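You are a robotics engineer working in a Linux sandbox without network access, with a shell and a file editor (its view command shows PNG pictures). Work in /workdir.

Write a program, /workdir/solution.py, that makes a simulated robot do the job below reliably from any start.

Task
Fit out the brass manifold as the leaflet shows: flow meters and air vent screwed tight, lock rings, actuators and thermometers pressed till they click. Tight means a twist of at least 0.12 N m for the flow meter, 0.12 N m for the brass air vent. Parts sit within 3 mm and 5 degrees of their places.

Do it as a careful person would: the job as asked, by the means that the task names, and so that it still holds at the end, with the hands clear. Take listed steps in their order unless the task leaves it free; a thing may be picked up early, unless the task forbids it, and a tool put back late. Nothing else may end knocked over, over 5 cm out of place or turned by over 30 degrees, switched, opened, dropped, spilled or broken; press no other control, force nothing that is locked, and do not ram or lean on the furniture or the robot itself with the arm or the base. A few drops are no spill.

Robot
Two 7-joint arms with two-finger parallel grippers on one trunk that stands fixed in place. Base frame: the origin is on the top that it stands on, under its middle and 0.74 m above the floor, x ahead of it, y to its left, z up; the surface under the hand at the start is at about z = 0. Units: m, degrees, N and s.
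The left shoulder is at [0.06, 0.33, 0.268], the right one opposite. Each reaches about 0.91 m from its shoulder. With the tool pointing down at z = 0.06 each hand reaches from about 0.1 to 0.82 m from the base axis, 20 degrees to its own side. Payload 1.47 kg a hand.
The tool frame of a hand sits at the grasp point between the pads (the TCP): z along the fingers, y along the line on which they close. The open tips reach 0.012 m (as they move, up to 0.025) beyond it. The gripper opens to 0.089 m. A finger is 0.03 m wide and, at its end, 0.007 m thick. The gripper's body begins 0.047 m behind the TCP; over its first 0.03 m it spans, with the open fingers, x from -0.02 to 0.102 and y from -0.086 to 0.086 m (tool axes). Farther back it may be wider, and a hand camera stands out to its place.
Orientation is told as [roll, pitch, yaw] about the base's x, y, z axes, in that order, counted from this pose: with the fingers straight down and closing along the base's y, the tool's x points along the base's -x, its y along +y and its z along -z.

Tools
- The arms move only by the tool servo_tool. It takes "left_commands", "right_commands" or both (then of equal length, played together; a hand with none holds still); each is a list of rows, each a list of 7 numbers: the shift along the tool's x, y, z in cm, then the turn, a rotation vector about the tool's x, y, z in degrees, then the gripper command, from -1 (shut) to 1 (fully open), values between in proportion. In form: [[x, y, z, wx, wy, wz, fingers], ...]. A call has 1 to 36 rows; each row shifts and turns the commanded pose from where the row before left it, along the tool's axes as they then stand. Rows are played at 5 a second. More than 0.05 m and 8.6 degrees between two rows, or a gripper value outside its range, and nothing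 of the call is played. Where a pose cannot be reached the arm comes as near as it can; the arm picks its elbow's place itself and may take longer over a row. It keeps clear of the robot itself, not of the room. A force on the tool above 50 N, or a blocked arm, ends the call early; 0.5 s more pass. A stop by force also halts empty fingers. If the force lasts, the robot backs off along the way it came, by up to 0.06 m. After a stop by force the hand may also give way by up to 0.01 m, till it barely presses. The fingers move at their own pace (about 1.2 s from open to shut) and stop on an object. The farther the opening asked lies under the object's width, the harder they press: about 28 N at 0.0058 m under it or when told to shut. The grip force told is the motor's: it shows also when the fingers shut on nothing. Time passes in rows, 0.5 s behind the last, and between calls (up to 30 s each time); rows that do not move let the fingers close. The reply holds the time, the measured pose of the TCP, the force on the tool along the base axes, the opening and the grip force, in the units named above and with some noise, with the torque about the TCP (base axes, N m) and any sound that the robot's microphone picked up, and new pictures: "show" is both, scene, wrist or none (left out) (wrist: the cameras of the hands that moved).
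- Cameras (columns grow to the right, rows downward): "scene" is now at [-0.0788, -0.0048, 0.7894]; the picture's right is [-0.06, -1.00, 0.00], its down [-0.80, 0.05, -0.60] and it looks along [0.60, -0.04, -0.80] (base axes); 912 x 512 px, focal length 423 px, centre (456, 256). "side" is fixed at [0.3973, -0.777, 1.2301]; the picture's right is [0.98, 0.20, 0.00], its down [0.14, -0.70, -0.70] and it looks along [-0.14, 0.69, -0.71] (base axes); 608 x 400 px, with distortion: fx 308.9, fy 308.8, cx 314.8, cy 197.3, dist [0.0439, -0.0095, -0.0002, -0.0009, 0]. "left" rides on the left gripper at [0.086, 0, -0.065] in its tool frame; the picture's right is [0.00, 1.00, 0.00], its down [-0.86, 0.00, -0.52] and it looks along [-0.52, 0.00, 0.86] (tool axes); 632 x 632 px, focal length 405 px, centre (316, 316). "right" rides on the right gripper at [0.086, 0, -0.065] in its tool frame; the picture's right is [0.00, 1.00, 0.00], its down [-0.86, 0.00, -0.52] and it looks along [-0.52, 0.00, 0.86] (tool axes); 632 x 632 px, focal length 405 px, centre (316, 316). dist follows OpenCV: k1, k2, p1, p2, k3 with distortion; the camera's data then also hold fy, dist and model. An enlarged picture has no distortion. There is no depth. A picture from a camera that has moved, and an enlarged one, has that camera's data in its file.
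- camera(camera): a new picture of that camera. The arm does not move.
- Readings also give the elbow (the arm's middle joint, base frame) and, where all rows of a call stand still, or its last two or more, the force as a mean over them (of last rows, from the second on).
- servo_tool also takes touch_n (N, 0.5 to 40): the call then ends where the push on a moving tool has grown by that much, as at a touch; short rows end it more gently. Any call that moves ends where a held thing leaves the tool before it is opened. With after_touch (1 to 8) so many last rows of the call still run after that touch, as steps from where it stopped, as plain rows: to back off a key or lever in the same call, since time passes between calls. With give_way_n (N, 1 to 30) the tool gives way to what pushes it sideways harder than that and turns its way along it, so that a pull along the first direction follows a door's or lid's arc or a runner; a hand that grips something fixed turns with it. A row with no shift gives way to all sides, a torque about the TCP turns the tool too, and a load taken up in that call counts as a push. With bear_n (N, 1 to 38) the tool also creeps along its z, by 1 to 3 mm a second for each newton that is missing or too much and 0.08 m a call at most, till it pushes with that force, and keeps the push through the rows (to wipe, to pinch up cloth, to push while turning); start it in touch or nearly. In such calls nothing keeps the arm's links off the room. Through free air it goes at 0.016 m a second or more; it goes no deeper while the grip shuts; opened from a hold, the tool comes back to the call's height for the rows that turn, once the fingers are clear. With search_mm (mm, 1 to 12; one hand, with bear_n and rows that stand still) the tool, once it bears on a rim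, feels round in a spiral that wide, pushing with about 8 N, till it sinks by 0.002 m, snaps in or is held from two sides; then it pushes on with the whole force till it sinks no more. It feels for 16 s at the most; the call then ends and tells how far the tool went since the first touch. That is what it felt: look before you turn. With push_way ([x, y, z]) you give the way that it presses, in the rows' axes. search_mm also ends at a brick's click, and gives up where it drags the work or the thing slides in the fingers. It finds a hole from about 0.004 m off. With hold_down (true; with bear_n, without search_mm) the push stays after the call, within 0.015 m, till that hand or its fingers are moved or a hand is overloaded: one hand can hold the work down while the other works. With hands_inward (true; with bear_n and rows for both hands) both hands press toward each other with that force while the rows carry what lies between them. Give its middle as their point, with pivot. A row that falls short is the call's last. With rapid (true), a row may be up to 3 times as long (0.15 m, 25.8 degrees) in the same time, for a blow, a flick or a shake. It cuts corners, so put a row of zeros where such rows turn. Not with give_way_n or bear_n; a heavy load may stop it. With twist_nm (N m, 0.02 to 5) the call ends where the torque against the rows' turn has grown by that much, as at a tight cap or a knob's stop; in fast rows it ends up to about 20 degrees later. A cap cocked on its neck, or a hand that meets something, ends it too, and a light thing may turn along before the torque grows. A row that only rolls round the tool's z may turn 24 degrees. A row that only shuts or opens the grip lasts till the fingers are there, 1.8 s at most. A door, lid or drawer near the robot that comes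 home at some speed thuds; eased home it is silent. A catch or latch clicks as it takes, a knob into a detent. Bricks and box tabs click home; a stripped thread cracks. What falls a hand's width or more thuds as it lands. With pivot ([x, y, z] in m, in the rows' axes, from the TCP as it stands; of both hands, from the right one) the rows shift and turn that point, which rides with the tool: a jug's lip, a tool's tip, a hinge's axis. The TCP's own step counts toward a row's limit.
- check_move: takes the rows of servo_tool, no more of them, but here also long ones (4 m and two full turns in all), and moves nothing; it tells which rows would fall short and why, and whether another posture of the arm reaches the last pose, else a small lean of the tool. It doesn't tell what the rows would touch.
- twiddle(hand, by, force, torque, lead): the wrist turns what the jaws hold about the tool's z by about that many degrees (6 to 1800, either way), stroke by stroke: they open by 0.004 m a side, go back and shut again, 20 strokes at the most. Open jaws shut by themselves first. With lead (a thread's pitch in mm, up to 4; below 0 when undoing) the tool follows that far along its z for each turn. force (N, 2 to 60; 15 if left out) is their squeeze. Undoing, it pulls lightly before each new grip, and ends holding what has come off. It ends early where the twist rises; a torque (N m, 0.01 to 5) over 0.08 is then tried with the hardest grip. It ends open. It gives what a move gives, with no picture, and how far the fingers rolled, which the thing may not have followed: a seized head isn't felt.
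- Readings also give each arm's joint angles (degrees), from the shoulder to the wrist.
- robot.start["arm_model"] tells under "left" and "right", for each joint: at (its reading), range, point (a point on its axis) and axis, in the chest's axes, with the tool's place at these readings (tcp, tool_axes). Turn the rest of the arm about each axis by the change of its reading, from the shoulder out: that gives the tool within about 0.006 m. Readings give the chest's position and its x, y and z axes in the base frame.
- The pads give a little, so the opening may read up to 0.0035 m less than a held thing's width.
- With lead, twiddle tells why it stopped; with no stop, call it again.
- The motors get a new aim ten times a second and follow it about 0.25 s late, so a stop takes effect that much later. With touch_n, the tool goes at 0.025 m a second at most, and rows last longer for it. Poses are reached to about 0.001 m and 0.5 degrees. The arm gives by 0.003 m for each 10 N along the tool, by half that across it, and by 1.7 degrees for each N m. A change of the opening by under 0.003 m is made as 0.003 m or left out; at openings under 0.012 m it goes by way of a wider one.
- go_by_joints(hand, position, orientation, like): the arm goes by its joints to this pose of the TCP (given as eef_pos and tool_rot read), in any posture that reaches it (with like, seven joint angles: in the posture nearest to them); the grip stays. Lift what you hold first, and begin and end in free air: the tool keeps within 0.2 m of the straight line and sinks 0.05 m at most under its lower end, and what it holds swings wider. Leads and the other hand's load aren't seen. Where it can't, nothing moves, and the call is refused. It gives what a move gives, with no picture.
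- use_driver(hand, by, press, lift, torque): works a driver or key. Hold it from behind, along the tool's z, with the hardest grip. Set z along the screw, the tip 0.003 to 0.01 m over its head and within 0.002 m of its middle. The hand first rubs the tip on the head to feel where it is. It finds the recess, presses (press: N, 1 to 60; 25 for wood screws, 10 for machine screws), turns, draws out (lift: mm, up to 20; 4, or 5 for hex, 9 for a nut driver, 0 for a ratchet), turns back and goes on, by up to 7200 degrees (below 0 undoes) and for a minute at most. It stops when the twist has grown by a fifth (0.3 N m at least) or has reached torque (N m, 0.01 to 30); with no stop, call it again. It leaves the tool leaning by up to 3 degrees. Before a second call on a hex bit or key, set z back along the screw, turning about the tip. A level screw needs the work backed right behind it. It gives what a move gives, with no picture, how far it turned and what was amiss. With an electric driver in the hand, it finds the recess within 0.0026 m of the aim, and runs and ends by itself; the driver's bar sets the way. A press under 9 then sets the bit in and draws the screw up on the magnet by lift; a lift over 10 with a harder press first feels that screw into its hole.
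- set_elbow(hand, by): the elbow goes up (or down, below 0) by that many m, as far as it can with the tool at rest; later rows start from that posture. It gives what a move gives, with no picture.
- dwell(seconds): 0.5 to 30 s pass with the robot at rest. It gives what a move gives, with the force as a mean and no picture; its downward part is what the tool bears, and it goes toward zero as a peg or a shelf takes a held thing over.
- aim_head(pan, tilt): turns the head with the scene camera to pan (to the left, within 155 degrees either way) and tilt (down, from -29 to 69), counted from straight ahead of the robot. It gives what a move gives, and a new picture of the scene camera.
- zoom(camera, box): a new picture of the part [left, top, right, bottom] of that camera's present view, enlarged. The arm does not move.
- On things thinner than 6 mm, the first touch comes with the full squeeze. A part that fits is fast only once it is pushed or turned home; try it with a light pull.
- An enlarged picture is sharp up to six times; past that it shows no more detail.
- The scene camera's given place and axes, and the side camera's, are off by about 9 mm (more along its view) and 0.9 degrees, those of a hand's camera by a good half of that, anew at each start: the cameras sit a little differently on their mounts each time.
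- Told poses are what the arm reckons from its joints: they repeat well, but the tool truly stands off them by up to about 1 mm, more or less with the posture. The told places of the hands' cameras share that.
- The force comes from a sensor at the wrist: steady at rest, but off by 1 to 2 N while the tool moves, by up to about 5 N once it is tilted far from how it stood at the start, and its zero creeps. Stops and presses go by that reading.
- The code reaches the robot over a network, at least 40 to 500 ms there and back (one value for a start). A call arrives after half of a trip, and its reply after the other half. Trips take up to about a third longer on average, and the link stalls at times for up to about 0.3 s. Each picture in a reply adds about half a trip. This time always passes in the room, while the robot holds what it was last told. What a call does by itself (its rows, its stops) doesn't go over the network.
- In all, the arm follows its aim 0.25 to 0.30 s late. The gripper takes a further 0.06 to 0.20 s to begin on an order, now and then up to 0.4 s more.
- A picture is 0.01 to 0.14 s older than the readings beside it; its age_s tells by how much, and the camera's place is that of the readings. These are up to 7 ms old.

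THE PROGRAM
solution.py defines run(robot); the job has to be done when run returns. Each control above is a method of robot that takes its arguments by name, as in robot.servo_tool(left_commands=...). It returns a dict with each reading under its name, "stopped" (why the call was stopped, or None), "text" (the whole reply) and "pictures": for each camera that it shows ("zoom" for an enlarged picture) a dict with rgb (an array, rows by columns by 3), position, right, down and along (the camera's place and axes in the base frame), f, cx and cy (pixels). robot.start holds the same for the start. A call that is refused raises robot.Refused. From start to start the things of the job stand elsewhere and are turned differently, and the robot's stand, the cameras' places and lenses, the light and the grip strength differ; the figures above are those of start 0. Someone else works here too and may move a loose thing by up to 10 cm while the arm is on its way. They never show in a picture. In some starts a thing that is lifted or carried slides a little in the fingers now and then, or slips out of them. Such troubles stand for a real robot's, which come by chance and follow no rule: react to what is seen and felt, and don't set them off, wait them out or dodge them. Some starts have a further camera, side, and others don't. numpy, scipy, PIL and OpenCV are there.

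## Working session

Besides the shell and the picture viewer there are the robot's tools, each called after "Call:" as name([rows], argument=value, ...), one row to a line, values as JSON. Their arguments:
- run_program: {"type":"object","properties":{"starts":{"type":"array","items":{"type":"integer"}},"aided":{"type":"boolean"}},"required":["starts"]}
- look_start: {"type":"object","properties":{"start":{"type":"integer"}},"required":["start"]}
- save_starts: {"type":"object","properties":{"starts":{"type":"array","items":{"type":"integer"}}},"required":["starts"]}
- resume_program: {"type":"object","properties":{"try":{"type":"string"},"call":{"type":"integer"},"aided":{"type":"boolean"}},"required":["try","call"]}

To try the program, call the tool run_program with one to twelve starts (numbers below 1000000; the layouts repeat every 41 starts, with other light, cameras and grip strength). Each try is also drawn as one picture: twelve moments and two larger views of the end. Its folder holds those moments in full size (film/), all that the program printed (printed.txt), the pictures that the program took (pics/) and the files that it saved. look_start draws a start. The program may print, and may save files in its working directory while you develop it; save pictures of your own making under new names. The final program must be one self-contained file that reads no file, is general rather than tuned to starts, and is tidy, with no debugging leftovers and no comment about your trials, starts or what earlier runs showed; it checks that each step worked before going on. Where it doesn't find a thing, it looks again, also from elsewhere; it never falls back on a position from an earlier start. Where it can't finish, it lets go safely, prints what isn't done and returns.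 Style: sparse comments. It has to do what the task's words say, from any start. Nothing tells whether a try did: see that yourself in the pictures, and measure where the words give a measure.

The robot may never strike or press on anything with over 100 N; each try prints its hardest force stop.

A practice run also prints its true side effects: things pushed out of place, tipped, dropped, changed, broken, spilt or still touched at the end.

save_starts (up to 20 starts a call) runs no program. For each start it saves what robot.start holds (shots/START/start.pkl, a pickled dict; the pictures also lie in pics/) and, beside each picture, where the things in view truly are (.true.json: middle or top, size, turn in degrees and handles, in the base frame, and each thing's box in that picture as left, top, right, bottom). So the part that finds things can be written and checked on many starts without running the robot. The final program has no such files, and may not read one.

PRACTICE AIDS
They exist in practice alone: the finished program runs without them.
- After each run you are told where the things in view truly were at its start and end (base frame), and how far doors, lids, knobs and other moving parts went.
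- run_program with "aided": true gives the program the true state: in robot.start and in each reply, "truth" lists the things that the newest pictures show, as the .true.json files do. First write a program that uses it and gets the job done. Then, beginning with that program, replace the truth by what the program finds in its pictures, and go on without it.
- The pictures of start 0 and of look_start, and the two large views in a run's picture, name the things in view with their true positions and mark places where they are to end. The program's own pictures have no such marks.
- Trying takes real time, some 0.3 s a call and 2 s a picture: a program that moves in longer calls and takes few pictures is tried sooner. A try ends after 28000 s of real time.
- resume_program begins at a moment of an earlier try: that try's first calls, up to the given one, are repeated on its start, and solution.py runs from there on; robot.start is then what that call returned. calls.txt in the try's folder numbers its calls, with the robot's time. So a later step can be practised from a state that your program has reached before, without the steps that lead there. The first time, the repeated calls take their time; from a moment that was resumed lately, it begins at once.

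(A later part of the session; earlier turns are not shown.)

```bash
cd /workdir && cat src/c_view.py src/d_world.py
```

```text
# ---------------------------------------------------------------- pictures

def soft_step(x):
    return 1 / (1 + np.exp(-np.clip(x, -30, 30)))


class View:
    """A hand camera's picture, the camera's frame, and the (shape, frame) solids of the hand in the camera's axes."""

    def __init__(self, picture, camera, hand):
        self.rgb, self.camera, self.hand = picture['rgb'], camera, hand
        self.focal, self.centre = picture['f'], np.array([picture['cx'], picture['cy']]) - 0.5
        self.image = cv2.GaussianBlur(self.rgb.astype('f4'), (0, 0), 0.7)
        self.size = np.array(self.rgb.shape[1::-1])
        self.edge_maps, self.paints = {}, None

    def lens(self, points):
        return self.centre + self.focal * points[..., :2] / np.maximum(points[..., 2:], 1e-3)

    def pixels(self, points):
        return self.lens(self.camera.local(points))

    def on_level(self, pixels, z):
        rays = np.c_[(pixels - self.centre) / self.focal, np.ones(len(pixels))] @ self.camera.R.T
        return self.camera.p + rays * (z - self.camera.p[2]) / np.minimum(rays[:, 2:], -1e-3)

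    def shows(self, points, solids, camera=None):
        camera = camera or self.camera
        uv = self.lens(camera.local(points))
        keep = np.all((uv > 4) & (uv < self.size - 5), -1)
        if keep.any():
            ways = camera.p - points[keep]
            steps = np.arange(0.002, np.clip(np.linalg.norm(ways, axis=1).max() - 0.03, 0.01, 0.5), 0.004)
            rays = points[keep][:, None] + steps[:, None] * unit(ways)[:, None]
            solids = [solid for solid in solids if solid[0] not in (TABLE, BOARD, PLATE)]
            keep[keep] = gap(rays, solids + [(s, camera * f) for s, f in self.hand], 0).min(1) > -0.0004
        return keep

    def sample(self, image, uv, *layer):
        u, v = np.moveaxis(np.clip(np.rint(uv), 0, self.size - 1).astype(int), -1, 0)
        return image[(v, u, *layer)]

    def tints(self):
        """Brightness, redness and blueness, as logarithms."""
        r, g, b = cv2.split(np.log(self.image + 8))
        return np.dstack([(r + g + b) / 3, r - g, b - g])

    def sort_paints(self, wood):
        light, redness, blueness = cv2.split(self.tints() - np.float32(wood))
        red = soft_step((redness - 0.3) / 0.05) * soft_step((blueness + 0.22) / 0.04)
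        blue = soft_step((blueness - redness - 0.65) / 0.08)
        plain = (1 - red) * (1 - blue)
        white = plain * soft_step((blueness - redness - 0.13) / 0.03) * soft_step((light + 0.65) / 0.1)
        black = plain * soft_step((-0.75 - light) / 0.1)
        brass = plain * soft_step((-0.1 - blueness) / 0.04)
        self.paints = np.dstack([red, blue, white, black, brass])

    def edge_map(self, spread):
        """For eight directions, how plainly an edge runs across that direction near each pixel."""
        if spread not in self.edge_maps:
            image = cv2.GaussianBlur(np.log(self.image + 20), (0, 0), 0.7)
            gx, gy = (cv2.Sobel(image, -1, *d, scale=1 / 8) for d in ((1, 0), (0, 1)))
            xx, xy, yy = (cv2.transform(g, np.ones((1, 3), 'f4')) for g in (gx * gx, gx * gy, gy * gy))
            layers = []
            for a in np.arange(8) * np.pi / 4:
                lead = (xx - yy) * float(np.cos(a)) + xy * float(2 * np.sin(a))
                power = np.maximum(2 * lead - (xx + yy), 0)
                layer = cv2.dilate(power / (power + 0.05 ** 2), np.ones((2 * spread - 1,) * 2))
                layers.append(cv2.GaussianBlur(layer, (0, 0), spread))
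            self.edge_maps[spread] = np.dstack(layers)
        return self.edge_maps[spread]

    def edges_near(self, uv, normals, reach):
        """Offset along each normal to the strongest edge nearby, and a weight for it."""
        t = np.arange(-reach - 1, reach + 1.01, 0.5)
        along = normals[:, ::-1] * [-1, 1]
        profile = 0
        for side in (-1, 0, 1):
            spots = (uv[:, None] + t[:, None] * normals[:, None] + side * along[:, None]).astype('f4')
            profile += cv2.remap(self.image, spots, None, cv2.INTER_LINEAR, borderMode=cv2.BORDER_REPLICATE) / 3
        slope = np.linalg.norm(profile[:, 2:] - profile[:, :-2], axis=2)
        before, here, after, t = slope[:, :-2], slope[:, 1:-1], slope[:, 2:], t[2:-2]
        peaks = np.where((here > before) & (here >= after), here * np.exp(-(t / reach) ** 2), 0)
        best = np.arange(len(uv)), peaks.argmax(1)
        bend = np.minimum(before[best] - 2 * here[best] + after[best], -1e-6)
        contrast = (here[best] / (profile.mean((1, 2)) + 20)) ** 2
        weight = np.where(peaks[best] > 0, contrast / (contrast + 0.08 ** 2), 0)
        return t[best[1]] + np.clip(0.25 * (before[best] - after[best]) / bend, -0.5, 0.5), weight


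class Sighting:
    """A shape in one view, among solids that may hide it. place(x) gives the frames of the camera and the shape."""

    def __init__(self, view, shape, place, solids):
        self.view, self.shape, self.place, self.solids = view, shape, place, solids

    def trace(self, x):
        camera, frame = self.place(x)
        points, tangents = self.shape.outline(frame.local(camera.p))
        patches, paints = self.shape.patches(frame.local(camera.p))
        every = len(patches) // 150 + 1
        patches, paints = patches[::every], paints[::every]
        keep = self.view.shows(frame(np.vstack([points, patches])), self.solids, camera)
        lined, painted = keep[:len(points)], keep[len(points):]
        self.points, self.tangents, self.share = points[lined], tangents[lined], lined.mean()
        self.patches, self.paints = patches[painted], paints[painted]
        return len(self.points) >= 20

    def pixels(self, x, points):
        camera, frame = self.place(x)
        return self.view.lens((camera.inverse() * frame)(points))

    def slopes(self, x, points):
        uv = self.pixels(x, points)
        return uv, np.stack([(self.pixels(x + d, points) - uv) / 1e-5 for d in np.eye(len(x)) * 1e-5], -1)

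    def normals(self, x):
        way = self.pixels(x, self.points + 1e-4 * self.tangents) - self.pixels(x, self.points)
        return unit(way)[:, ::-1] * [1, -1]

    def paint_score(self, uv):
        if not len(self.paints):
            return 1.0
        weights = np.bincount(self.paints)[self.paints] ** -0.5
        return self.view.sample(self.view.paints, uv, self.paints) @ weights / weights.sum()

    def scan(self, x, offsets, spread):
        """The best of x + offsets by the picture's edges and paints, and its score."""
        if not self.trace(x):
            return x, 0.0
        n, normals = len(self.points), self.normals(x)
        layer = np.rint(np.arctan2(normals[:, 1], normals[:, 0]) * 8 / np.pi).astype(int) % 8
        uv, slopes = self.slopes(x, np.vstack([self.points, self.patches]))
        scores = []
        for batch in np.array_split(offsets, len(offsets) // 1000 + 1):
            moved = uv + np.tensordot(batch, slopes, (1, 2))
            edges = self.view.sample(self.view.edge_map(spread), moved[:, :n], layer).mean(-1)
            scores.append(edges * (0.2 + 0.8 * self.paint_score(moved[:, n:])))
        scores = np.concatenate(scores)
        return x + offsets[scores.argmax()], scores.max()

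    def score(self, x):
        """How much of the outline lies on edges, and how well the paints agree."""
        if not self.trace(x):
            return 0.0, 0.0
        offset, weight = self.view.edges_near(self.pixels(x, self.points), self.normals(x), 2.5)
        return np.mean(weight * np.exp(-(offset / 1.6) ** 2)), self.paint_score(self.pixels(x, self.patches))


def refine(sightings, x, sigma, reaches=(4, 3, 2, 2)):
    """Robust least squares on the outlines' edges, with a prior of zero +- sigma on the unknowns."""
    prior = np.diag(1 / np.square(sigma))
    sightings = [sighting for sighting in sightings if sighting.trace(x)]
    for reach in reaches if sightings else ():
        rows, misses = [], []
        for sighting in sightings:
            normals, (uv, slopes) = sighting.normals(x), sighting.slopes(x, sighting.points)
            rows.append(np.einsum('pi,pij->pj', normals, slopes))
            misses.append(sighting.view.edges_near(uv, normals, reach))
        A, (b, weight) = np.vstack(rows), np.hstack(misses)
        step = np.zeros(len(x))
        for scale in np.geomspace(reach, reach / 4, 5):
            B = A.T * weight / (1 + ((b - A @ step) / scale) ** 2) / 2
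            step = np.linalg.solve(B @ A + prior, B @ b - prior @ x)
        x = x + step
    return x


def offsets(x=0, y=0, z=0, rx=0, ry=0, rz=0, step=1, turn_step=1):
    """A grid of nudges, given by half widths and steps in mm and degrees."""
    return grid(*[(half / 1000, step / 1000) for half in (x, y, z)], *[np.radians([half, turn_step]) for half in (rx, ry, rz)])


def spread(mm, degrees):
    return np.r_[np.broadcast_to(mm, 3) / 1000, np.radians(np.broadcast_to(degrees, 3))]


# ---------------------------------------------------------------- what is where

class Setback(Exception):
    """A step didn't go as planned; the job looks again and tries anew."""


class Part:
    def __init__(self, kind, frame):
        self.kind, self.frame, self.start = kind, frame, frame
        self.state = 'loose'  # or held, lost, seated, fast

    @property
    def middle(self):
        return self.frame(self.kind.shape.middle)


class World:
    def __init__(self):
        self.parts = []
        self.wood = np.array([4.9, 0.19, -0.32])

    def solids(self, without=None):
        placed = [part for part in self.parts if part.state not in ('held', 'lost') and part is not without]
        return FIXTURES + [(part.kind.shape, part.frame) for part in placed]

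    def ceiling(self):
        return max(frame.p[2] + max(0, frame.axis[2] * shape.height) for shape, frame in self.solids() if isinstance(shape, Lathe))

    def of(self, state, kind=None):
        return [part for part in self.parts if part.state == state and kind in (None, part.kind)]

    def balance(self, view):
        """Sorts the view's paints against the colour of the bare board."""
        points = np.c_[grid((0.13, 0.013), (0.37, 0.0185)), np.full(21 * 41, BOARD.hi[2])]
        points = points[PLATE.distance(points) > 0.005]
        points = points[view.shows(points, self.solids())]
        if len(points) > 20:
            self.wood = np.median(view.sample(view.tints(), view.pixels(points)), 0)
        view.sort_paints(self.wood)

    def manifold(self, view, place):
        members = SEATS + LABELS + [(part.kind.shape, part.frame) for part in self.of('fast')]
        return Sighting(view, Group(members), lambda x: (place(x), Frame()), self.solids())

    def align(self, view, wide=False):
        """The shift of the camera at which the manifold fits the picture, or None."""
        sighting = self.manifold(view, lambda x: view.camera.nudged(x, 0.1 * UP))
        x = np.zeros(6)
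        if wide:
            x = sighting.scan(x, offsets(18, 18, rz=4, step=2, turn_step=1), 3)[0]
            x = sighting.scan(x, offsets(4, 4, 8, rz=1, step=1, turn_step=0.5), 2)[0]
            x = refine([sighting], x, spread(20, (1, 1, 5)), (5, 4, 3, 2, 2))
        else:
            x = sighting.scan(x, offsets(2.5, 2.5, step=0.5), 1)[0]
            x = refine([sighting], x, spread((2, 2, 0.7), 0.02))
        return x if sighting.score(x)[0] > 0.4 and len(sighting.points) > 60 else None

    def guesses(self, view):
        """Frames of the kit that would explain a pair of red and blue patches as the bars' labels."""
        light, redness, blueness = cv2.split(view.tints())
        spots = []
        for mask in ((redness > 0.55) & (blueness > -0.55), blueness - redness > 0.2):
            count, _, stats, centres = cv2.connectedComponentsWithStats(mask.astype('u1'))
            points = view.on_level(centres[1:], LABELS[0][1].p[2])
            area = stats[1:, 4] * (view.camera.local(points)[:, 2] / view.focal) ** 2
            spots.append(points[(area > 1.5e-4) & (area < 7e-4)])
        pairs = [(abs(np.linalg.norm(blue - red) - 0.11), red, blue) for red, blue in itertools.product(*spots)]
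        for miss, red, blue in sorted(pairs, key=lambda pair: pair[0])[:8]:
            if miss < 0.012:
                R = turn(UP * bearing(blue - red))
                yield Frame((red + blue) / 2 - R @ (LABELS[0][1].p + LABELS[1][1].p) / 2, R)

    def sighting(self, view, kind, frame, without=None):
        pivot = frame(kind.shape.middle)
        return Sighting(view, kind.shape, lambda x: (view.camera, frame.nudged(x, pivot)), self.solids(without))

    def settle_fit(self, sighting, x):
        """Refines a scanned part; gives its frame and how sure that is."""
        level = abs(sighting.place(x)[1].axis[2]) > 0.99
        sigma = spread((20, 20, 0.3), 0.5) if level else spread((20, 20, 2), (6, 6, 15))
        x = refine([sighting], x, sigma)
        edges, paints = sighting.score(x)
        return sighting.place(x)[1], edges * paints

    def follow(self, view, part):
        """Measures a known part anew. True if it is there, False if not, None if it can't be seen."""
        sighting = self.sighting(view, part.kind, part.frame, part)
        if not sighting.trace(np.zeros(6)) or sighting.share < 0.5:
            return None
        x = sighting.scan(np.zeros(6), offsets(6, 6, step=1), 2)[0]
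        frame, sure = self.settle_fit(sighting, x)
        if sure > SURE:
            part.frame = frame
        return bool(sure > SURE)

    def leads(self, view, kind):
        """Places with the kind's paint that nothing known accounts for."""
        mask = (view.paints[..., kind.paint] > 0.5).astype('u1')
        known = [(s, view.camera * f) for s, f in view.hand] + self.solids()[3:]
        for shape, frame in known:
            points = view.camera.local(frame(shape.hull if isinstance(shape, Lathe) else shape.shell(0.02)))
            points = points[points[:, 2] > 0.02]
            if len(points) > 3 and shape not in RACKS:
                cv2.fillConvexPoly(mask, cv2.convexHull(view.lens(points).astype('i4')), 0)
        v, u = np.nonzero(cv2.erode(mask, np.ones((2, 2))))
        points = view.on_level(np.c_[u, v], BOARD.hi[2] + 0.5 * kind.shape.height)
        points = points[BOARD.distance(points * [1, 1, 0]) < 0.05]
        cells, index = np.unique(np.rint(points[:, :2] / 0.025), axis=0, return_inverse=True)
        area = np.bincount(index.ravel(), (view.camera.local(points)[:, 2] / view.focal) ** 2, len(cells))
        return [np.r_[cell * 0.025, 0] for cell in cells[area > 3e-5]]

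    def postures(self, kind, spot, fallen):
        floor = floor_under(spot)
        if not fallen:
            racked = kind.racked and min(rack.distance(spot) for rack in RACKS) < 0.02
            return [Frame(spot + UP * (kind.racked if racked else floor))]
        frames = []
        for rise in kind.lies:
            for heading in np.radians(np.arange(0, 360, 15)) if abs(rise) < 90 else [0]:
                R = turn(UP * heading) @ turn([0, np.radians(90 - rise), 0])
                lowest = (kind.shape.hull @ R.T)[:, 2].min()
                frames.append(Frame(spot - R @ kind.shape.middle * [1, 1, 0] + UP * (floor - lowest), R))
        return frames

    def search(self, view, kind, fallen):
        """The surest frame at which a part of the kind that isn't yet known shows, or None."""
        tries = []
        for spot in self.leads(view, kind):
            for frame in self.postures(kind, spot, fallen):
                sighting = self.sighting(view, kind, frame)
                tries.append((*sighting.scan(np.zeros(6), offsets(20, 20, step=2.5), 3), sighting))
        fits = []
        for x, _, sighting in sorted(tries, key=lambda t: -t[1])[:8]:
            x = sighting.scan(x, offsets(4, 4, rz=9 * fallen, step=1, turn_step=3), 2)[0]
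            frame, sure = self.settle_fit(sighting, x)
            if sure > SURE and sighting.share > 0.5 and gap(frame(kind.shape.middle)[None], self.solids()[5:])[0] > 0.005:
                fits.append((sure, frame))
        return max(fits, key=lambda fit: fit[0])[1] if fits else None

    def update(self, view, kinds=(), fallen=False):
        """Follows the loose parts, then looks for those that are lost or, of the given kinds, not yet seen."""
        for part in self.of('loose'):
            if self.follow(view, part) is False:
                part.state = 'lost'
        for kind in dict.fromkeys([part.kind for part in self.of('lost')] + list(kinds)):
            needed = sum(step[0] is kind for step in LEAFLET)
            for lying in (False, True)[:1 + fallen]:
                while sum(part.kind is kind and part.state != 'lost' for part in self.parts) < needed:
                    frame = self.search(view, kind, lying)
                    if frame is None:
                        break
                    lost = sorted(self.of('lost', kind), key=lambda part: np.linalg.norm(part.frame.p - frame.p))
                    if lost:
                        lost[0].frame, lost[0].state = frame, 'loose'
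                    else:
                        self.parts.append(Part(kind, frame))


SURE = 0.25
KINDS = list(dict.fromkeys(step[0] for step in LEAFLET))
```

```bash
cd /workdir && cat src/e_arm.py
```

```text
# ---------------------------------------------------------------- the arms

OPEN = 0.089


def reach_of_tips(width):
    """How far the finger tips stand beyond the TCP at this opening."""
    return 0.055 * np.sqrt(1 - (0.645 - (OPEN - width) / 0.11) ** 2) - 0.030


def finger_boxes(width, pad=0):
    """Pads, their backs, knuckles and links in the tool's axes, grown by pad mm."""
    inner, tip = 500 * width, 1000 * reach_of_tips(width)
    sizes = ((15.5, 7.2, 0, 45), (9, 14.5, 8, 45), (13, 22, 44, 52), (13, 32, 52, 62), (13, 42, 62, 100))
    return [Box((-x - pad, x + pad), (side * (inner - pad / 2), side * (inner + y + pad)), (tip - z1, tip - z0 + pad))
            for x, y, z0, z1 in sizes for side in (-1, 1)]


HAND_BODY = np.vstack([box.shell(0.011) for box in (Box((-22, 22), (-45, 45), (-80, -47)), Box((22, 103), (-46, 46), (-120, -47)),
                                                    Box((-42, 42), (-62, 62), (-170, -80)))])


def hand_points(width):
    return np.vstack([box.shell(0.006) for box in finger_boxes(width)] + [HAND_BODY])


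def grasp_on(kind, lean, bite):
    """The tool in a part's axes: leaning camera up by so many degrees, the tips so far past the pinch point."""
    R = DOWNWARD @ turn([0, np.radians(lean), 0])
    return Frame(kind.pinch * UP + R[:, 2] * (bite - reach_of_tips(kind.width)), R)


class Chain:
    """An arm's kinematics in the base frame."""

    def __init__(self, start, hand):
        model = start['arm_model'][hand]
        chest = Frame(start['chest position'], np.array(start['chest axes']).T)
        self.zero, self.limits = np.radians(model['at']), np.radians(model['range'])
        self.points, self.axes = chest(model['point']), unit(np.array(model['axis']) @ chest.R.T)
        self.tool = chest * Frame(model['tcp'], Rotation.from_matrix(np.array(model['tool_axes']).T).as_matrix())
        self.shoulder = self.points[1]

    def forward(self, q):
        frame, points, axes = Frame(), [], []
        for point, axis, angle in zip(self.points, self.axes, q - self.zero):
            points.append(frame(point))
            axes.append(frame.R @ axis)
            R = turn(axis * angle)
            frame = frame * Frame(point - R @ point, R)
        return frame * self.tool, np.array(points), np.array(axes)

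    def spans(self, goal):
        """A quick test whether the wrist is near enough to the shoulder."""
        x, y, z = goal.local(self.shoulder)
        return np.hypot(z + 0.247, np.hypot(x, y) - 0.076) < 0.642

    def solve(self, goal):
        """Joint angles with the elbow straight above the arm and room to every limit, or None."""
        q = np.radians([0, 15, 0, 110, 0, 55, 0])
        tool, _, axes = self.forward(q)
        q[0] = wrap(bearing(goal.p - self.shoulder) - bearing(tool.p - self.shoulder)) * axes[0, 2]
        tool, _, axes = self.forward(q)
        q[6] = wrap(bearing(goal.R[:, 1]) - bearing(tool.R[:, 1])) * axes[6, 2]
        low = np.maximum(self.limits[:, 0] + 0.1, np.radians([-180, -90, -1, 42, -130, -95, -155]))
        high = np.minimum(self.limits[:, 1] - 0.1, np.radians([180, 120, 1, 180, 130, 180, 155]))
        for _ in range(30):
            tool, points, axes = self.forward(q)
            miss = np.r_[goal.p - tool.p, 0.2 * turn_of(goal.R @ tool.R.T)]
            if np.linalg.norm(miss) < 3e-4:
                return q if abs(q[5]) > 0.2 else None
            J = np.vstack([np.cross(axes, tool.p - points).T, 0.2 * axes.T]) * [1, 1, 0, 1, 1, 1, 1]
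            step = J.T @ np.linalg.solve(J @ J.T + 1e-4 * np.eye(6), miss)
            q = np.clip(q + step * min(1, 0.4 / np.abs(step).max()), low, high)
        return None

    def links(self, q):
        """Points along the middle of the arm, from halfway up the upper arm to the hand."""
        tool, points, _ = self.forward(q)
        bends = [(points[1] + points[2]) / 2, points[2], points[3], points[5], points[6], tool([0, 0, -0.15])]
        return np.vstack([np.linspace(a, b, 8) for a, b in zip(bends, bends[1:])])


class Arm:
    """One arm with its hand and camera. Frames are in the kit's axes, as this arm finds them."""

    def __init__(self, robot, hand, world, readings):
        self.robot, self.hand, self.world, self.readings = robot, hand, world, readings
        self.chain = Chain(robot.start, hand)
        self.kit, self.calibrated, self.parked = Frame(), False, False
        picture = robot.start['pictures'][hand]
        axes = Rotation.from_matrix(np.array([picture['right'], picture['down'], picture['along']]).T)
        self.mount = self.eye = self.told.inverse() * Frame(picture['position'], axes.as_matrix())
        self.opening = OPEN
        self.part = self.hold = None

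    def read(self, name):
        return np.array(self.readings[f'{self.hand}_{name}'], float)

    @property
    def told(self):
        return Frame(self.read('eef_pos'), Rotation.from_euler('xyz', self.read('tool_rot'), degrees=True).as_matrix() @ DOWNWARD)

    @property
    def tool(self):
        return self.kit.inverse() * self.told

    @property
    def force(self):
        return self.read('wrist_force') @ self.kit.R

    @property
    def shoulder(self):
        return self.kit.local(self.chain.shoulder)

    def call(self, control, **arguments):
        try:
            reply = getattr(self.robot, control)(**arguments)
        except self.robot.Refused as refusal:
            raise Setback(f'{control} was refused: {refusal}')
        self.readings.update(reply)
        if self.part and (self.read('grip_width') < self.part.kind.width / 2 or 'left the tool' in (reply['stopped'] or '')):
            part = self.part
            part.frame, part.state, self.part = self.tool * self.hold, 'lost', None
            raise Setback(f'the {part.kind.name} slipped out of the fingers')
        return reply

    def play(self, rows, **options):
        """Plays rows of shift (m) and turn (radians) in the tool's axes."""
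        fingers = 2 * self.opening / OPEN - 1
        rows = [[float(v) for v in (*row[:3] * 100, *np.degrees(row[3:]), fingers)] for row in rows]
        for first in range(0, len(rows), 36):
            reply = self.call('servo_tool', **{f'{self.hand}_commands': rows[first:first + 36], 'show': 'none', **options})
            if reply['stopped']:
                break
        return reply

    def rows(self, goals, step):
        rows, last = [], self.tool
        for goal in goals:
            shift, swing = goal.p - last.p, turn_of(last.R.T @ goal.R)
            n = int(max(np.linalg.norm(shift) / step, np.degrees(np.linalg.norm(swing)) / 8)) + 1
            rows += [np.r_[shift @ last.R @ turn(swing * i / n), swing] / n for i in range(n)]
            last = goal
        return rows

    def move(self, *goals, step=0.035, **options):
        reply = self.play(self.rows(goals, step), **options)
        if reply['stopped']:
            raise Setback(f"the {self.hand} arm was stopped: {reply['stopped']}")
        return reply

    def miss(self, goal):
        return np.linalg.norm(goal.p - self.tool.p) + 0.05 * np.linalg.norm(turn_of(goal.R @ self.tool.R.T))

    def settle(self, goal, within=0.0006):
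        for _ in range(3):
            if self.miss(goal) > within:
                self.move(goal, touch_n=10)
        if self.miss(goal) > 0.003:
            raise Setback(f'the {self.hand} arm falls short')

    def feel(self, goal, newtons, step=0.005):
        """Moves towards the goal; true if something was touched on the way."""
        return bool(self.play(self.rows([goal], step), touch_n=newtons)['stopped'])

    def grip(self, opening):
        if opening != self.opening:
            self.opening = opening
            self.play([np.zeros(6)])

    def let_go(self, state, opening):
        part, self.part = self.part, None
        part.frame, part.state = self.tool * self.hold, state
        self.grip(opening)

    def look(self):
        picture = self.play([np.zeros(6)], show='wrist')['pictures'][self.hand]
        hand = [(box, self.eye.inverse()) for box in finger_boxes(float(self.read('grip_width')), 1)]
        if self.part:
            hand.append((self.part.kind.shape, self.eye.inverse() * self.hold))
        view = View(picture, self.tool * self.eye, hand)
        self.world.balance(view)
        return view

    def correct(self, view, x):
        """Takes over a nudge of the camera that the manifold's picture asks for."""
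        self.kit = self.kit * view.camera * view.camera.nudged(x, 0.1 * UP).inverse()
        view.camera = view.camera.nudged(x, 0.1 * UP)

    def joints_for(self, tool):
        q = self.chain.solve(self.kit * tool)
        if q is not None:
            links = self.kit.local(self.chain.links(q))
            if gap(links, self.world.solids() + [(LeafletZone, Frame())], 0.07).min() > 0.055:
                return q
        return None

    def load(self):
        points = hand_points(float(self.read('grip_width')))
        return np.vstack([points, self.hold(self.part.kind.shape.hull)]) if self.part else points

    def above(self, tool, points=None):
        """The tool raised till everything that it carries clears everything on the board."""
        lowest = tool(self.load() if points is None else points)[:, 2].min()
        return tool.shifted(UP * max(0, self.world.ceiling() + 0.015 - lowest))

    def rise(self):
        goal = self.above(self.tool)
        if goal.p[2] > self.tool.p[2] + 0.003:
            self.move(self.tool.shifted(UP * min(0.015, goal.p[2] - self.tool.p[2])), step=0.008)
            self.move(goal, step=0.025)

    def travel(self, goal):
        """Over the top of everything to a goal in free air, turning the way that the joints allow."""
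        self.parked = False
        self.rise()
        start, q0, q1 = self.tool, np.radians(self.read('joint angles')), self.chain.solve(self.kit * goal)
        if q1 is None:
            raise Setback(f'the {self.hand} arm does not reach')
        points, path = self.load(), []
        n = int(max(np.linalg.norm(goal.p - start.p) / 0.034, np.degrees(np.abs(q1 - q0).max()) / 9)) + 1
        for share in np.arange(1, n) / n:
            R = self.kit.R.T @ self.chain.forward(q0 + share * (q1 - q0))[0].R
            tool = self.above(Frame(start.p + share * (goal.p - start.p), R), points)
            while self.calibrated and LeafletZone.distance(tool(points)).min() < 0.005:
                tool = tool.shifted(0.01 * UP)
            path.append(tool)
        self.move(*path, goal, step=0.045)
        if self.miss(goal) > 0.006 or abs(self.read('joint angles')[2]) > 60:
            self.repose(goal)

    def repose(self, goal):
        """Takes the elbow-up posture by the joints, well above the work."""
        toward = unit((self.shoulder - goal.p) * [1, 1, 0]) * max(0, np.linalg.norm((self.shoulder - goal.p)[:2]) - 0.55)
        high = goal.shifted(toward + UP * max(0, 0.36 - goal.p[2]))
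        q = self.chain.solve(self.kit * high)
        if q is None:
            raise Setback(f'the {self.hand} arm does not reach')
        self.move(Frame(high.p, self.tool.R))
        self.by_joints(self.kit * high, q)
        self.move(goal)

    def by_joints(self, told, q):
        angles = Rotation.from_matrix(told.R @ DOWNWARD).as_euler('xyz', degrees=True)
        self.call('go_by_joints', hand=self.hand, position=told.p.tolist(), orientation=angles.tolist(), like=np.degrees(q).tolist())

    def outward(self, point, swing=0, lean=0):
        """The tool at a point, its camera swung so many degrees from straight away from the shoulder."""
        heading = bearing(np.array(point) - self.shoulder) + np.radians(180 + swing)
        return Frame(point, turn(UP * heading) @ DOWNWARD @ turn([0, np.radians(lean), 0]))

    def resting_place(self):
        return self.outward(self.kit.local([0.42, self.chain.shoulder[1] * 1.15, 0.38]))

    def unfold(self):
        goal = self.resting_place()
        self.move(self.tool.shifted(UP * max(0, goal.p[2] - self.tool.p[2])), Frame(goal.p, self.tool.R))
        self.by_joints(self.kit * goal, self.chain.solve(self.kit * goal))
        self.parked = True

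    def park(self):
        if not self.parked:
            self.travel(self.resting_place())
            self.parked = True

    def stance(self, frame, grasp, width, part=None):
        """The best tool pose for this grasp of a part at this frame, as (cost, tool), or None."""
        if frame.axis[2] ** 2 > 0.97:
            spins = np.radians(np.arange(0, 360, 10))
        else:
            level = frame.R.T @ np.cross(UP, frame.axis)
            spins = bearing(level) + np.radians([90, -90])
        points = hand_points(width)
        carried = np.vstack([points, grasp.inverse().p])
        solids = self.world.solids(part) + [(LeafletZone, Frame())]
        tools = [frame * Frame(R=turn(UP * spin)) * grasp for spin in spins]
        swings = [(wrap(bearing(np.cross(t.R[:, 1], -UP)) - bearing(t.p - self.shoulder)) / 1.6) ** 2 for t in tools]
        best = None
        for cost, tool in sorted(zip(swings, tools), key=lambda option: option[0]):
            raised = self.above(tool, carried)
            if tool.axis[2] > 0.1 or best and cost > best[0] or not self.chain.spans(self.kit * raised):
                continue
            swept = np.vstack([tool(points), tool(points[::3]) + 0.015 * UP, tool(points[1::3]) + 0.04 * UP])
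            gaps = np.array([gap(swept, [solid], 0.009).min() for solid in solids])
            cost += np.sum((1 - gaps / 0.009) ** 2) * 4
            if gaps.min() > 0.0012 and (not best or cost < best[0]):
                if self.joints_for(tool) is not None and self.joints_for(raised) is not None:
                    best = cost, tool
        return best
```

```bash
cd /workdir && cat src/f_job.py dev/z_dev.py dev/lib.py dev/build.sh
```

```text
# ---------------------------------------------------------------- the job

class Job:
    def __init__(self, robot):
        self.world, readings = World(), dict(robot.start)
        self.arms = [Arm(robot, hand, self.world, readings) for hand in HANDS]

    def nearest(self, *points):
        return sorted(self.arms, key=lambda arm: max(np.linalg.norm((p - arm.shoulder)[:2]) for p in points))

    def use(self, arm):
        for other in self.arms:
            if other is not arm:
                other.park()
        if not arm.calibrated:
            self.calibrate(arm)
        return arm

    # ------------------------------------------------------------ looking

    def find_kit(self):
        for arm in self.arms:
            arm.kit, arm.calibrated = Frame(), False
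        spots = [(x, y, side) for x, y in ((0.5, 0.17), (0.66, 0.2), (0.5, 0.4), (0.38, 0.1)) for side in (-1, 1)]
        for x, y, side in spots:
            arm, other = self.arms[::side]
            other.park()
            arm.travel(arm.outward([x, side * y, 0.37], lean=30))
            view = arm.look()
            for guess in list(self.world.guesses(view)):
                view.camera = guess.inverse() * arm.told * arm.eye
                x = self.world.align(view, wide=True)
                if x is not None:
                    arm.kit = guess
                    arm.correct(view, x)
                    arm.kit = other.kit = Frame(arm.kit.p * [1, 1, 0], turn(UP * bearing(arm.kit.R[:, 0])))
                    return
        raise Setback('the manifold is not in sight')

    def vantage(self, arm, target, height, swing=0, lean=0):
        """A pose within reach from which the camera has the target well in view."""
        tool = arm.outward(target * [1, 1, 0] + height * UP, swing, lean)
        ray = (tool * arm.eye).R @ unit(np.array([0, -0.2, 1]))
        camera = (tool * arm.eye).p
        tool = tool.shifted((target - camera - ray * (target[2] - camera[2]) / ray[2]) * [1, 1, 0])
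        for back in np.arange(0, 0.16, 0.02):
            goal = arm.above(tool.shifted(back * unit((arm.shoulder - tool.p) * [1, 1, 0])))
            if arm.joints_for(goal) is not None and LeafletZone.distance(goal(arm.load())).min() > 0.01:
                return goal
        return None

    def calibrate(self, arm):
        """Finds the kit's frame and the camera's place on the hand from several sides of the manifold."""
        arm.grip(OPEN)
        shots = []
        for swing, lean, height in ((0, 30, 0.24), (95, 0, 0.21), (0, 0, 0.2), (-95, 0, 0.21), (50, 15, 0.2), (-50, 15, 0.2)):
            goal = self.vantage(arm, np.array([0, -0.02, 0.1]), height, swing, lean)
            if goal is not None and len(shots) < 4:
                arm.travel(goal)
                view = arm.look()
                x = self.world.align(view, wide=True)
                if x is not None:
                    shots.append((view, arm.tool, x))
        if len(shots) < 3:
            raise Setback(f'the {arm.hand} camera does not make out the manifold')

        def camera(x, i):
            tool = Frame().nudged(x[:6], 0.1 * UP) * shots[i][1]
            return (tool * arm.eye.nudged(x[6:12])).nudged(x[12 + 6 * i:18 + 6 * i], 0.1 * UP)

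        sightings = [self.world.manifold(shot[0], lambda x, i=i: camera(x, i)) for i, shot in enumerate(shots)]
        sigma = np.r_[spread((30, 30, 1.5), (0.1, 0.1, 5)), spread(5, 0.6), np.tile(spread(0.4, 0.06), len(shots))]
        x = refine(sightings, np.r_[np.zeros(12), np.ravel([shot[2] for shot in shots])], sigma, (3, 3, 2, 2))
        arm.kit = arm.kit * Frame().nudged(x[:6], 0.1 * UP).inverse()
        arm.eye, arm.calibrated = arm.eye.nudged(x[6:12]), True

    def survey(self, target, kinds=(), fallen=False, swing=0, lean=25):
        for arm in self.nearest(target):
            goal = self.vantage(arm, target, 0.2, swing, lean)
            if goal is not None:
                self.use(arm).grip(OPEN)
                arm.travel(goal)
                self.world.update(arm.look(), kinds, fallen)
                return

    def find(self, kind):
        """A loose part of the kind; looks where one was last, then all over the board and from other sides."""
        if not self.world.of('loose', kind):
            spots = [part.frame.p * [1, 1, 0] for part in self.world.of('lost', kind)]
            spots += sorted(np.array([[0, -0.26, 0], [0, 0.26, 0], [0, 0, 0]]),
                            key=lambda spot: np.linalg.norm(spot - spots[0]) if spots else 0)
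            for (swing, lean), spot in itertools.product(((0, 25), (70, 10), (-70, 10)), spots):
                self.survey(spot + 0.03 * UP, [kind], True, swing, lean)
                if self.world.of('loose', kind):
                    break
        return self.world.of('loose', kind)

    def check_hold(self, arm, view):
        """Measures how the held part sits in the fingers."""
        shape, tool, hold = arm.part.kind.shape, arm.tool, arm.hold
        pinch = hold(arm.part.kind.pinch * UP)
        fingers_only, view.hand = view.hand, view.hand[:-1]
        sighting = Sighting(view, shape, lambda x: (view.camera, tool * hold.nudged(x, pinch)), [])
        x = refine([sighting], sighting.scan(np.zeros(6), offsets(1.5, 0.5, 1.5, ry=2, step=0.5), 2)[0], HOLD_SPREAD)
        far = sighting.scan(np.zeros(6), offsets(8, 0, 10, ry=16, turn_step=2), 3)[0]
        far = refine([sighting], sighting.scan(far, offsets(2, 0.5, 2, ry=3, step=0.5), 2)[0], HOLD_SPREAD * 3)
        near_score, far_score = sighting.score(x)[0], sighting.score(far)[0]
        if max(near_score, far_score) > 0.25:
            arm.hold = hold.nudged(far if far_score > near_score + 0.06 else x, pinch)
        view.hand = fingers_only

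    # ------------------------------------------------------------ planning

    def plan(self, part, seat):
        """An arm, a grasp, an opening and a tool pose with which the part can be both taken and brought to the seat."""
        kind = part.kind
        leans = (0, 12, 24, 34, -15, 44, -30, 55, 66, -45, 78, 90)
        for lean, slack, arm in itertools.product(leans, (0.014, 0.008), self.nearest(part.middle, seat.p)):
            for bite in (0.006, 0.003, 0):
                grasp = grasp_on(kind, lean, bite)
                take = arm.stance(part.frame, grasp, kind.width + slack, part)
                if take and arm.stance(seat, grasp, kind.width + 0.006, part):
                    return arm, grasp, kind.width + slack, take[1]
        return None

    # ------------------------------------------------------------ handling

    def aim_at(self, arm, part, tool):
        """Looks again; gives the tool pose moved along with the part."""
        before = part.middle
        self.world.update(arm.look())
        if part.state != 'loose' or np.linalg.norm(part.middle - before) > 0.005:
            raise Setback(f'the {part.kind.name} is no longer where it was')
        return tool.shifted(part.middle - before)

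    def pick(self, part, arm, grasp, opening, tool):
        self.use(arm).grip(opening)
        arm.travel(arm.above(tool))
        tool = self.aim_at(arm, part, tool)
        headroom = part.frame(part.kind.shape.hull)[:, 2].max() + 0.01 - tool(arm.load())[:, 2].min()
        for lift in (headroom, 0):
            if arm.feel(tool.shifted(lift * UP), 6):
                raise Setback('the fingers met something on the way down')
            tool = self.aim_at(arm, part, tool)
        arm.settle(tool)
        arm.grip(0)
        if abs(arm.read('grip_width') - part.kind.width) > 0.003:
            arm.grip(min(OPEN, max(opening, arm.read('grip_width') + 0.01)))
            raise Setback(f'the fingers did not close on the {part.kind.name} as they should')
        hold = arm.tool.inverse() * part.frame
        hold = hold.shifted([0, -hold(part.kind.pinch * UP)[1], 0])
        arm.part, arm.hold, part.state = part, hold, 'held'
        arm.rise()

    def bring(self, arm, seat):
        """Carries the held part to just over the seat's mouth; gives the tool pose at which it rests in the seat."""
        kind = arm.part.kind
        stance = arm.stance(seat, arm.hold.inverse(), kind.width + 0.006)
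        if stance is None:
            raise Setback(f'the {kind.name} can not be brought to its place in this grip')

        def pose():
            tool = stance[1]
            tool = Frame(tool.p, turn(np.cross((tool * arm.hold).axis, UP)) @ tool.R)
            return tool.shifted(seat.p - tool(arm.hold.p))

        arm.travel(arm.above(pose()))
        view = arm.look()
        self.check_hold(arm, view)
        x = self.world.align(view)
        if x is not None:
            arm.correct(view, x)
        mouth = pose().shifted(UP * (kind.entry - seat.p[2] + 0.004))
        if arm.feel(mouth, 6):
            raise Setback(f'the {kind.name} met something on the way down')
        arm.settle(mouth)
        return pose()

    def push(self, arm, rest_force, newtons, depth):
        """Bears down in steps, giving way sideways, till the part clicks, is down at the depth or takes the force."""
        for _ in range(16):
            force = arm.force - rest_force
            if (arm.tool * arm.hold).p[2] < depth or force[2] > newtons - 1.5:
                return False
            more = min(newtons - force[2], 7)
            shift = np.r_[np.clip(force[:2] * 0.00025, -0.001, 0.001), -0.00042 * more]
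            if 'heard' in arm.play([np.r_[shift @ arm.tool.R / 3, 0, 0, 0]] * 3, touch_n=12):
                return True
        return False

    def unload(self, arm, rest_force):
        for _ in range(5):
            force = arm.force - rest_force
            if np.linalg.norm(force) < 2.5:
                return
            arm.play([np.r_[force * [0.00025, 0.00025, 0.00038] @ arm.tool.R / 2, 0, 0, 0]] * 2)

    def insert(self, arm, seat):
        """Lowers the held part into its seat; gives the force reading of the unloaded hand."""
        kind = arm.part.kind
        tool = self.bring(arm, seat)
        rest_force, deep_enough = arm.force, kind.rest + 0.0016
        for _ in range(3):
            arm.feel(tool.shifted(-0.003 * UP), 4, step=0.002)
            self.push(arm, rest_force, 9, min(deep_enough, (arm.tool * arm.hold).p[2] - 0.002) if (arm.tool * arm.hold).p[2] > deep_enough else deep_enough)
            self.unload(arm, rest_force)
            if (arm.tool * arm.hold).p[2] < deep_enough:
                return rest_force
        raise Setback(f'the {kind.name} did not enter its seat')

    def press(self, arm, rest_force):
        kind = arm.part.kind
        clicked = self.push(arm, rest_force, 40, kind.home - 0.008)
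        self.unload(arm, rest_force)
        arm.let_go('fast' if clicked else 'seated', kind.width + 0.008)
        if not clicked:
            raise Setback(f'the {kind.name} did not click')

    def screw(self, part, seat):
        kind = part.kind
        arm = next((arm for arm in self.arms if arm.part is part and arm.tool.axis[2] < -0.997), None)
        if arm:
            arm.part, part.frame, part.state = None, seat, 'seated'
        else:
            arm = self.take_hold(part, seat)
        for _ in range(2):
            reply = arm.call('twiddle', hand=arm.hand, by=1440, force=20, torque=0.2, lead=2.0)
            arm.opening = float(arm.read('grip_width'))
            if reply['stopped']:
                break
        if 'twist' not in (reply['stopped'] or ''):
            raise Setback(f'the {kind.name} did not come tight')
        part.state = 'fast'
        return arm

    def take_hold(self, part, seat):
        """Puts upright open fingers round a part that rests in its seat."""
        kind = part.kind
        for arm in self.arms:
            if arm.part:
                arm.let_go('seated', kind.width + 0.01)
                arm.rise()
        for arm in self.nearest(seat.p):
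            stance = arm.stance(seat, grasp_on(kind, 0, 0.006), kind.width + 0.012, part)
            if stance:
                self.use(arm).grip(kind.width + 0.012)
                arm.travel(arm.above(stance[1]))
                view = arm.look()
                x = self.world.align(view)
                if x is not None:
                    arm.correct(view, x)
                if arm.feel(stance[1], 6):
                    raise Setback('the fingers met something on the way down')
                arm.settle(stance[1])
                return arm
        raise Setback(f'no hand reaches the {kind.name} from above')

    def inspect(self, arm, part, seat):
        arm.rise()
        part.frame = Frame(np.r_[seat.p[:2], part.kind.home])
        view = arm.look()
        self.world.update(view)

    def fit(self, kind, seat):
        arm = next((arm for arm in self.arms if arm.part), None)
        if arm is None:
            parts = sorted(self.find(kind), key=lambda part: (part.frame.axis[2] < 0.99, part.frame.p[0]))
            for part in parts:
                plan = self.plan(part, seat)
                if plan:
                    self.pick(part, *plan)
                    arm = plan[0]
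                    break
            else:
                raise Setback(f'there is no {kind.name} that a hand can take')
        part = arm.part
        rest_force = self.insert(arm, seat)
        if kind.screwed:
            arm = self.screw(part, seat)
        else:
            self.press(arm, rest_force)
        self.inspect(arm, part, seat)

    def persist(self, action, *arguments):
        for _ in range(6):
            try:
                action(*arguments)
                return True
            except Setback as setback:
                print(f'{setback}; trying again')
                self.withdraw()
        return False

    def withdraw(self):
        for arm in self.arms:
            try:
                if not arm.parked:
                    arm.rise()
            except Setback as setback:
                print(setback)

    def prepare(self):
        for arm in self.arms:
            if not arm.parked:
                arm.unfold()
        self.find_kit()
        for y in (0.26, -0.26):
            self.survey(np.array([0, y, 0.03]), KINDS)

    def run(self):
        undone = list(LEAFLET)
        if self.persist(self.prepare):
            undone = [(kind, x, y) for kind, x, y in LEAFLET if not self.persist(self.fit, kind, at(x, y, 1000 * kind.rest))]
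        for arm in self.arms:
            self.persist(arm.park)
        for kind, x, y in undone:
            print(f"Not done: the {kind.name} on the {'FLOW' if x == FLOW else 'RETURN'} bar, {y} mm from the middle loop.")
        if not undone:
            print('The manifold is fitted out.')


HOLD_SPREAD = spread((1.5, 0.4, 1.5), (0.3, 1.5, 0.3))


def run(robot):
    Job(robot).run()


# ================================================================ development logging
import pickle, time, traceback
np.set_printoptions(precision=1, suppress=True, linewidth=220)
LOG = open('log.txt', 'w', buffering=1)
REC = []
NAMES = {'flow meter': 'flow meter', 'lock ring': 'red lock ring', 'air vent': 'brass air vent', 'actuator': 'white actuator',
         'red thermometer': 'red thermometer', 'blue thermometer': 'blue thermometer'}
_job = [None]
def log(*a): print('%6.1f' % _job[0].arms[0].readings['t'], *a, file=LOG)
def fr(f): return (f.p.copy(), f.R.copy())
def truth_near(arm, kind, p):
    T = [t for t in arm.readings.get('truth', []) if t['name'] == NAMES[kind.name]]
    return min(T, key=lambda t: np.linalg.norm(t['centre'] - p)) if T else None
_call = Arm.call
def call(self, control, **k):
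    try:
        r = _call(self, control, **k)
    finally:
        R = self.readings
        rows = k.get(self.hand + '_commands')
        extra = ''
        if self.part and 'truth' in R:
            p = (self.told * self.hold)(self.part.kind.shape.middle); t = truth_near(self, self.part.kind, p)
            if t: extra = 'true-believed %s tilt %s' % ((t['centre'] - p) * 1000, t['tilt'])
        log(' ', self.hand[0], control[:5], len(rows) if rows else '', {a: b for a, b in k.items() if a in ('touch_n', 'by', 'bear_n', 'twist_nm')} or '', 'p', self.tool.p * 1000,
            'F', self.force, 'M%.2f' % self.read('moment')[2], 'w%.1f' % (1000 * self.read('grip_width')), 'q', self.read('joint angles').round().astype(int), extra)
    if r['stopped'] or 'heard' in r or control == 'twiddle': log('     >>', (r['stopped'] or '')[:110], r.get('heard', ''), r.get('fingers rolled', ''))
    return r
Arm.call = call
_look = Arm.look
def look(self):
    v = _look(self)
    who = [f.name for f in traceback.extract_stack()][-4:-1]
    REC.append(dict(hand=self.hand, t=self.readings['t'], who=who, told=fr(self.told), kit=fr(self.kit), eye=fr(self.eye), width=float(self.read('grip_width')),
                    held=self.part and (self.part.kind.name, fr(self.hold)), truth=self.readings.get('truth'), png=cv2.imencode('.jpg', v.rgb[..., ::-1], [cv2.IMWRITE_JPEG_QUALITY, 97, cv2.IMWRITE_JPEG_SAMPLING_FACTOR, cv2.IMWRITE_JPEG_SAMPLING_FACTOR_444])[1],
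                    f=v.focal, parts=[(p.kind.name, p.state, fr(p.frame)) for p in self.world.parts], wood=self.world.wood))
    log('VIEW', len(REC) - 1, who)
    return v
Arm.look = look
def wrapm(cls, name, after=None):
    f = getattr(cls, name)
    def g(self, *a, **k):
        t = time.process_time()
        if not after: log('==', name, [x.name if isinstance(x, Kind) else x.p * 1000 if isinstance(x, Frame) else x.hand if isinstance(x, Arm) else '' for x in a])
        try: r = f(self, *a, **k)
        except Setback as e:
            if name == 'fit' or name == 'prepare': log('SETBACK', e)
            raise
        if after: log('==', name, '%.1fs' % (time.process_time() - t), after(self, a, r))
        return r
    setattr(cls, name, g)
for n in ('prepare', 'fit', 'pick', 'insert', 'press', 'screw'): wrapm(Job, n)
wrapm(Arm, 'repose')
wrapm(Job, 'calibrate', lambda s, a, r: (a[0].hand, a[0].kit.p * 1000, np.degrees(turn_of(a[0].kit.R)).round(2).tolist(), (a[0].eye.p - a[0].mount.p) * 1000, np.degrees(turn_of(a[0].eye.R @ a[0].mount.R.T))))
wrapm(Job, 'plan', lambda s, a, r: r and (r[0].hand, 'lean %.0f' % angle_between(r[1].axis, -UP), r[1].p * 1000, r[2], 'yaw %.0f' % np.degrees(bearing(r[3].R[:, 0]))))
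wrapm(World, 'align', lambda s, a, r: r is not None and (r[:3] * 1000, np.degrees(r[3:])))
wrapm(World, 'search', lambda s, a, r: (a[1].name, a[2], r and (r.p * 1000, r.axis)))
_ch = Job.check_hold
def ch(self, arm, view):
    h = arm.hold; _ch(self, arm, view)
    log('== hold foot', (arm.hold.p - h.p) * 1000, 'turn', np.degrees(turn_of(arm.hold.R @ h.R.T)))
Job.check_hold = ch
def run(robot):
    job = _job[0] = Job(robot)
    try: job.run()
    finally:
        pickle.dump(REC, open('rec.pkl', 'wb')); print('t', job.arms[0].readings['t'], 'cpu', time.process_time())
import pickle,json,sys,glob,time
for _f in sorted(glob.glob('/workdir/src/[a-y]_*.py')): exec(compile(open(_f).read(),_f,'exec'))
np.set_printoptions(precision=4, suppress=True, linewidth=200)
def R_rpy(rpy): return Rotation.from_euler('xyz', rpy, degrees=True).as_matrix() @ DOWNWARD
def draw(view,uvs,sc=1,box=None):
    im=cv2.resize(view.rgb[...,::-1],None,fx=sc,fy=sc,interpolation=cv2.INTER_CUBIC)
    for uv in uvs:
        for u,v in (uv+0.5)*sc-0.5: cv2.circle(im,(int(u*16),int(v*16)),12,(0,255,0),-1,cv2.LINE_AA,4)
    if box is not None:
        x,y,s=[int(k*sc) for k in box]; x=min(max(x,0),im.shape[1]-s); y=min(max(y,0),im.shape[0]-s); im=im[y:y+s,x:x+s]
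    return im
def sheet(ims,n,name='/workdir/v/a.png',size=None):
    if size: ims=[cv2.resize(i,size if isinstance(size,tuple) else (size,size),interpolation=cv2.INTER_AREA) for i in ims]
    ims=list(ims)
    while len(ims)%n: ims.append(ims[0]*0)
    cv2.imwrite(name,np.vstack([np.hstack(ims[i:i+n]) for i in range(0,len(ims),n)]))
#!/bin/sh
cd /workdir; cat src/[a-y]_*.py "$@" > solution.py; python3 -m py_compile solution.py && wc -l solution.py
```

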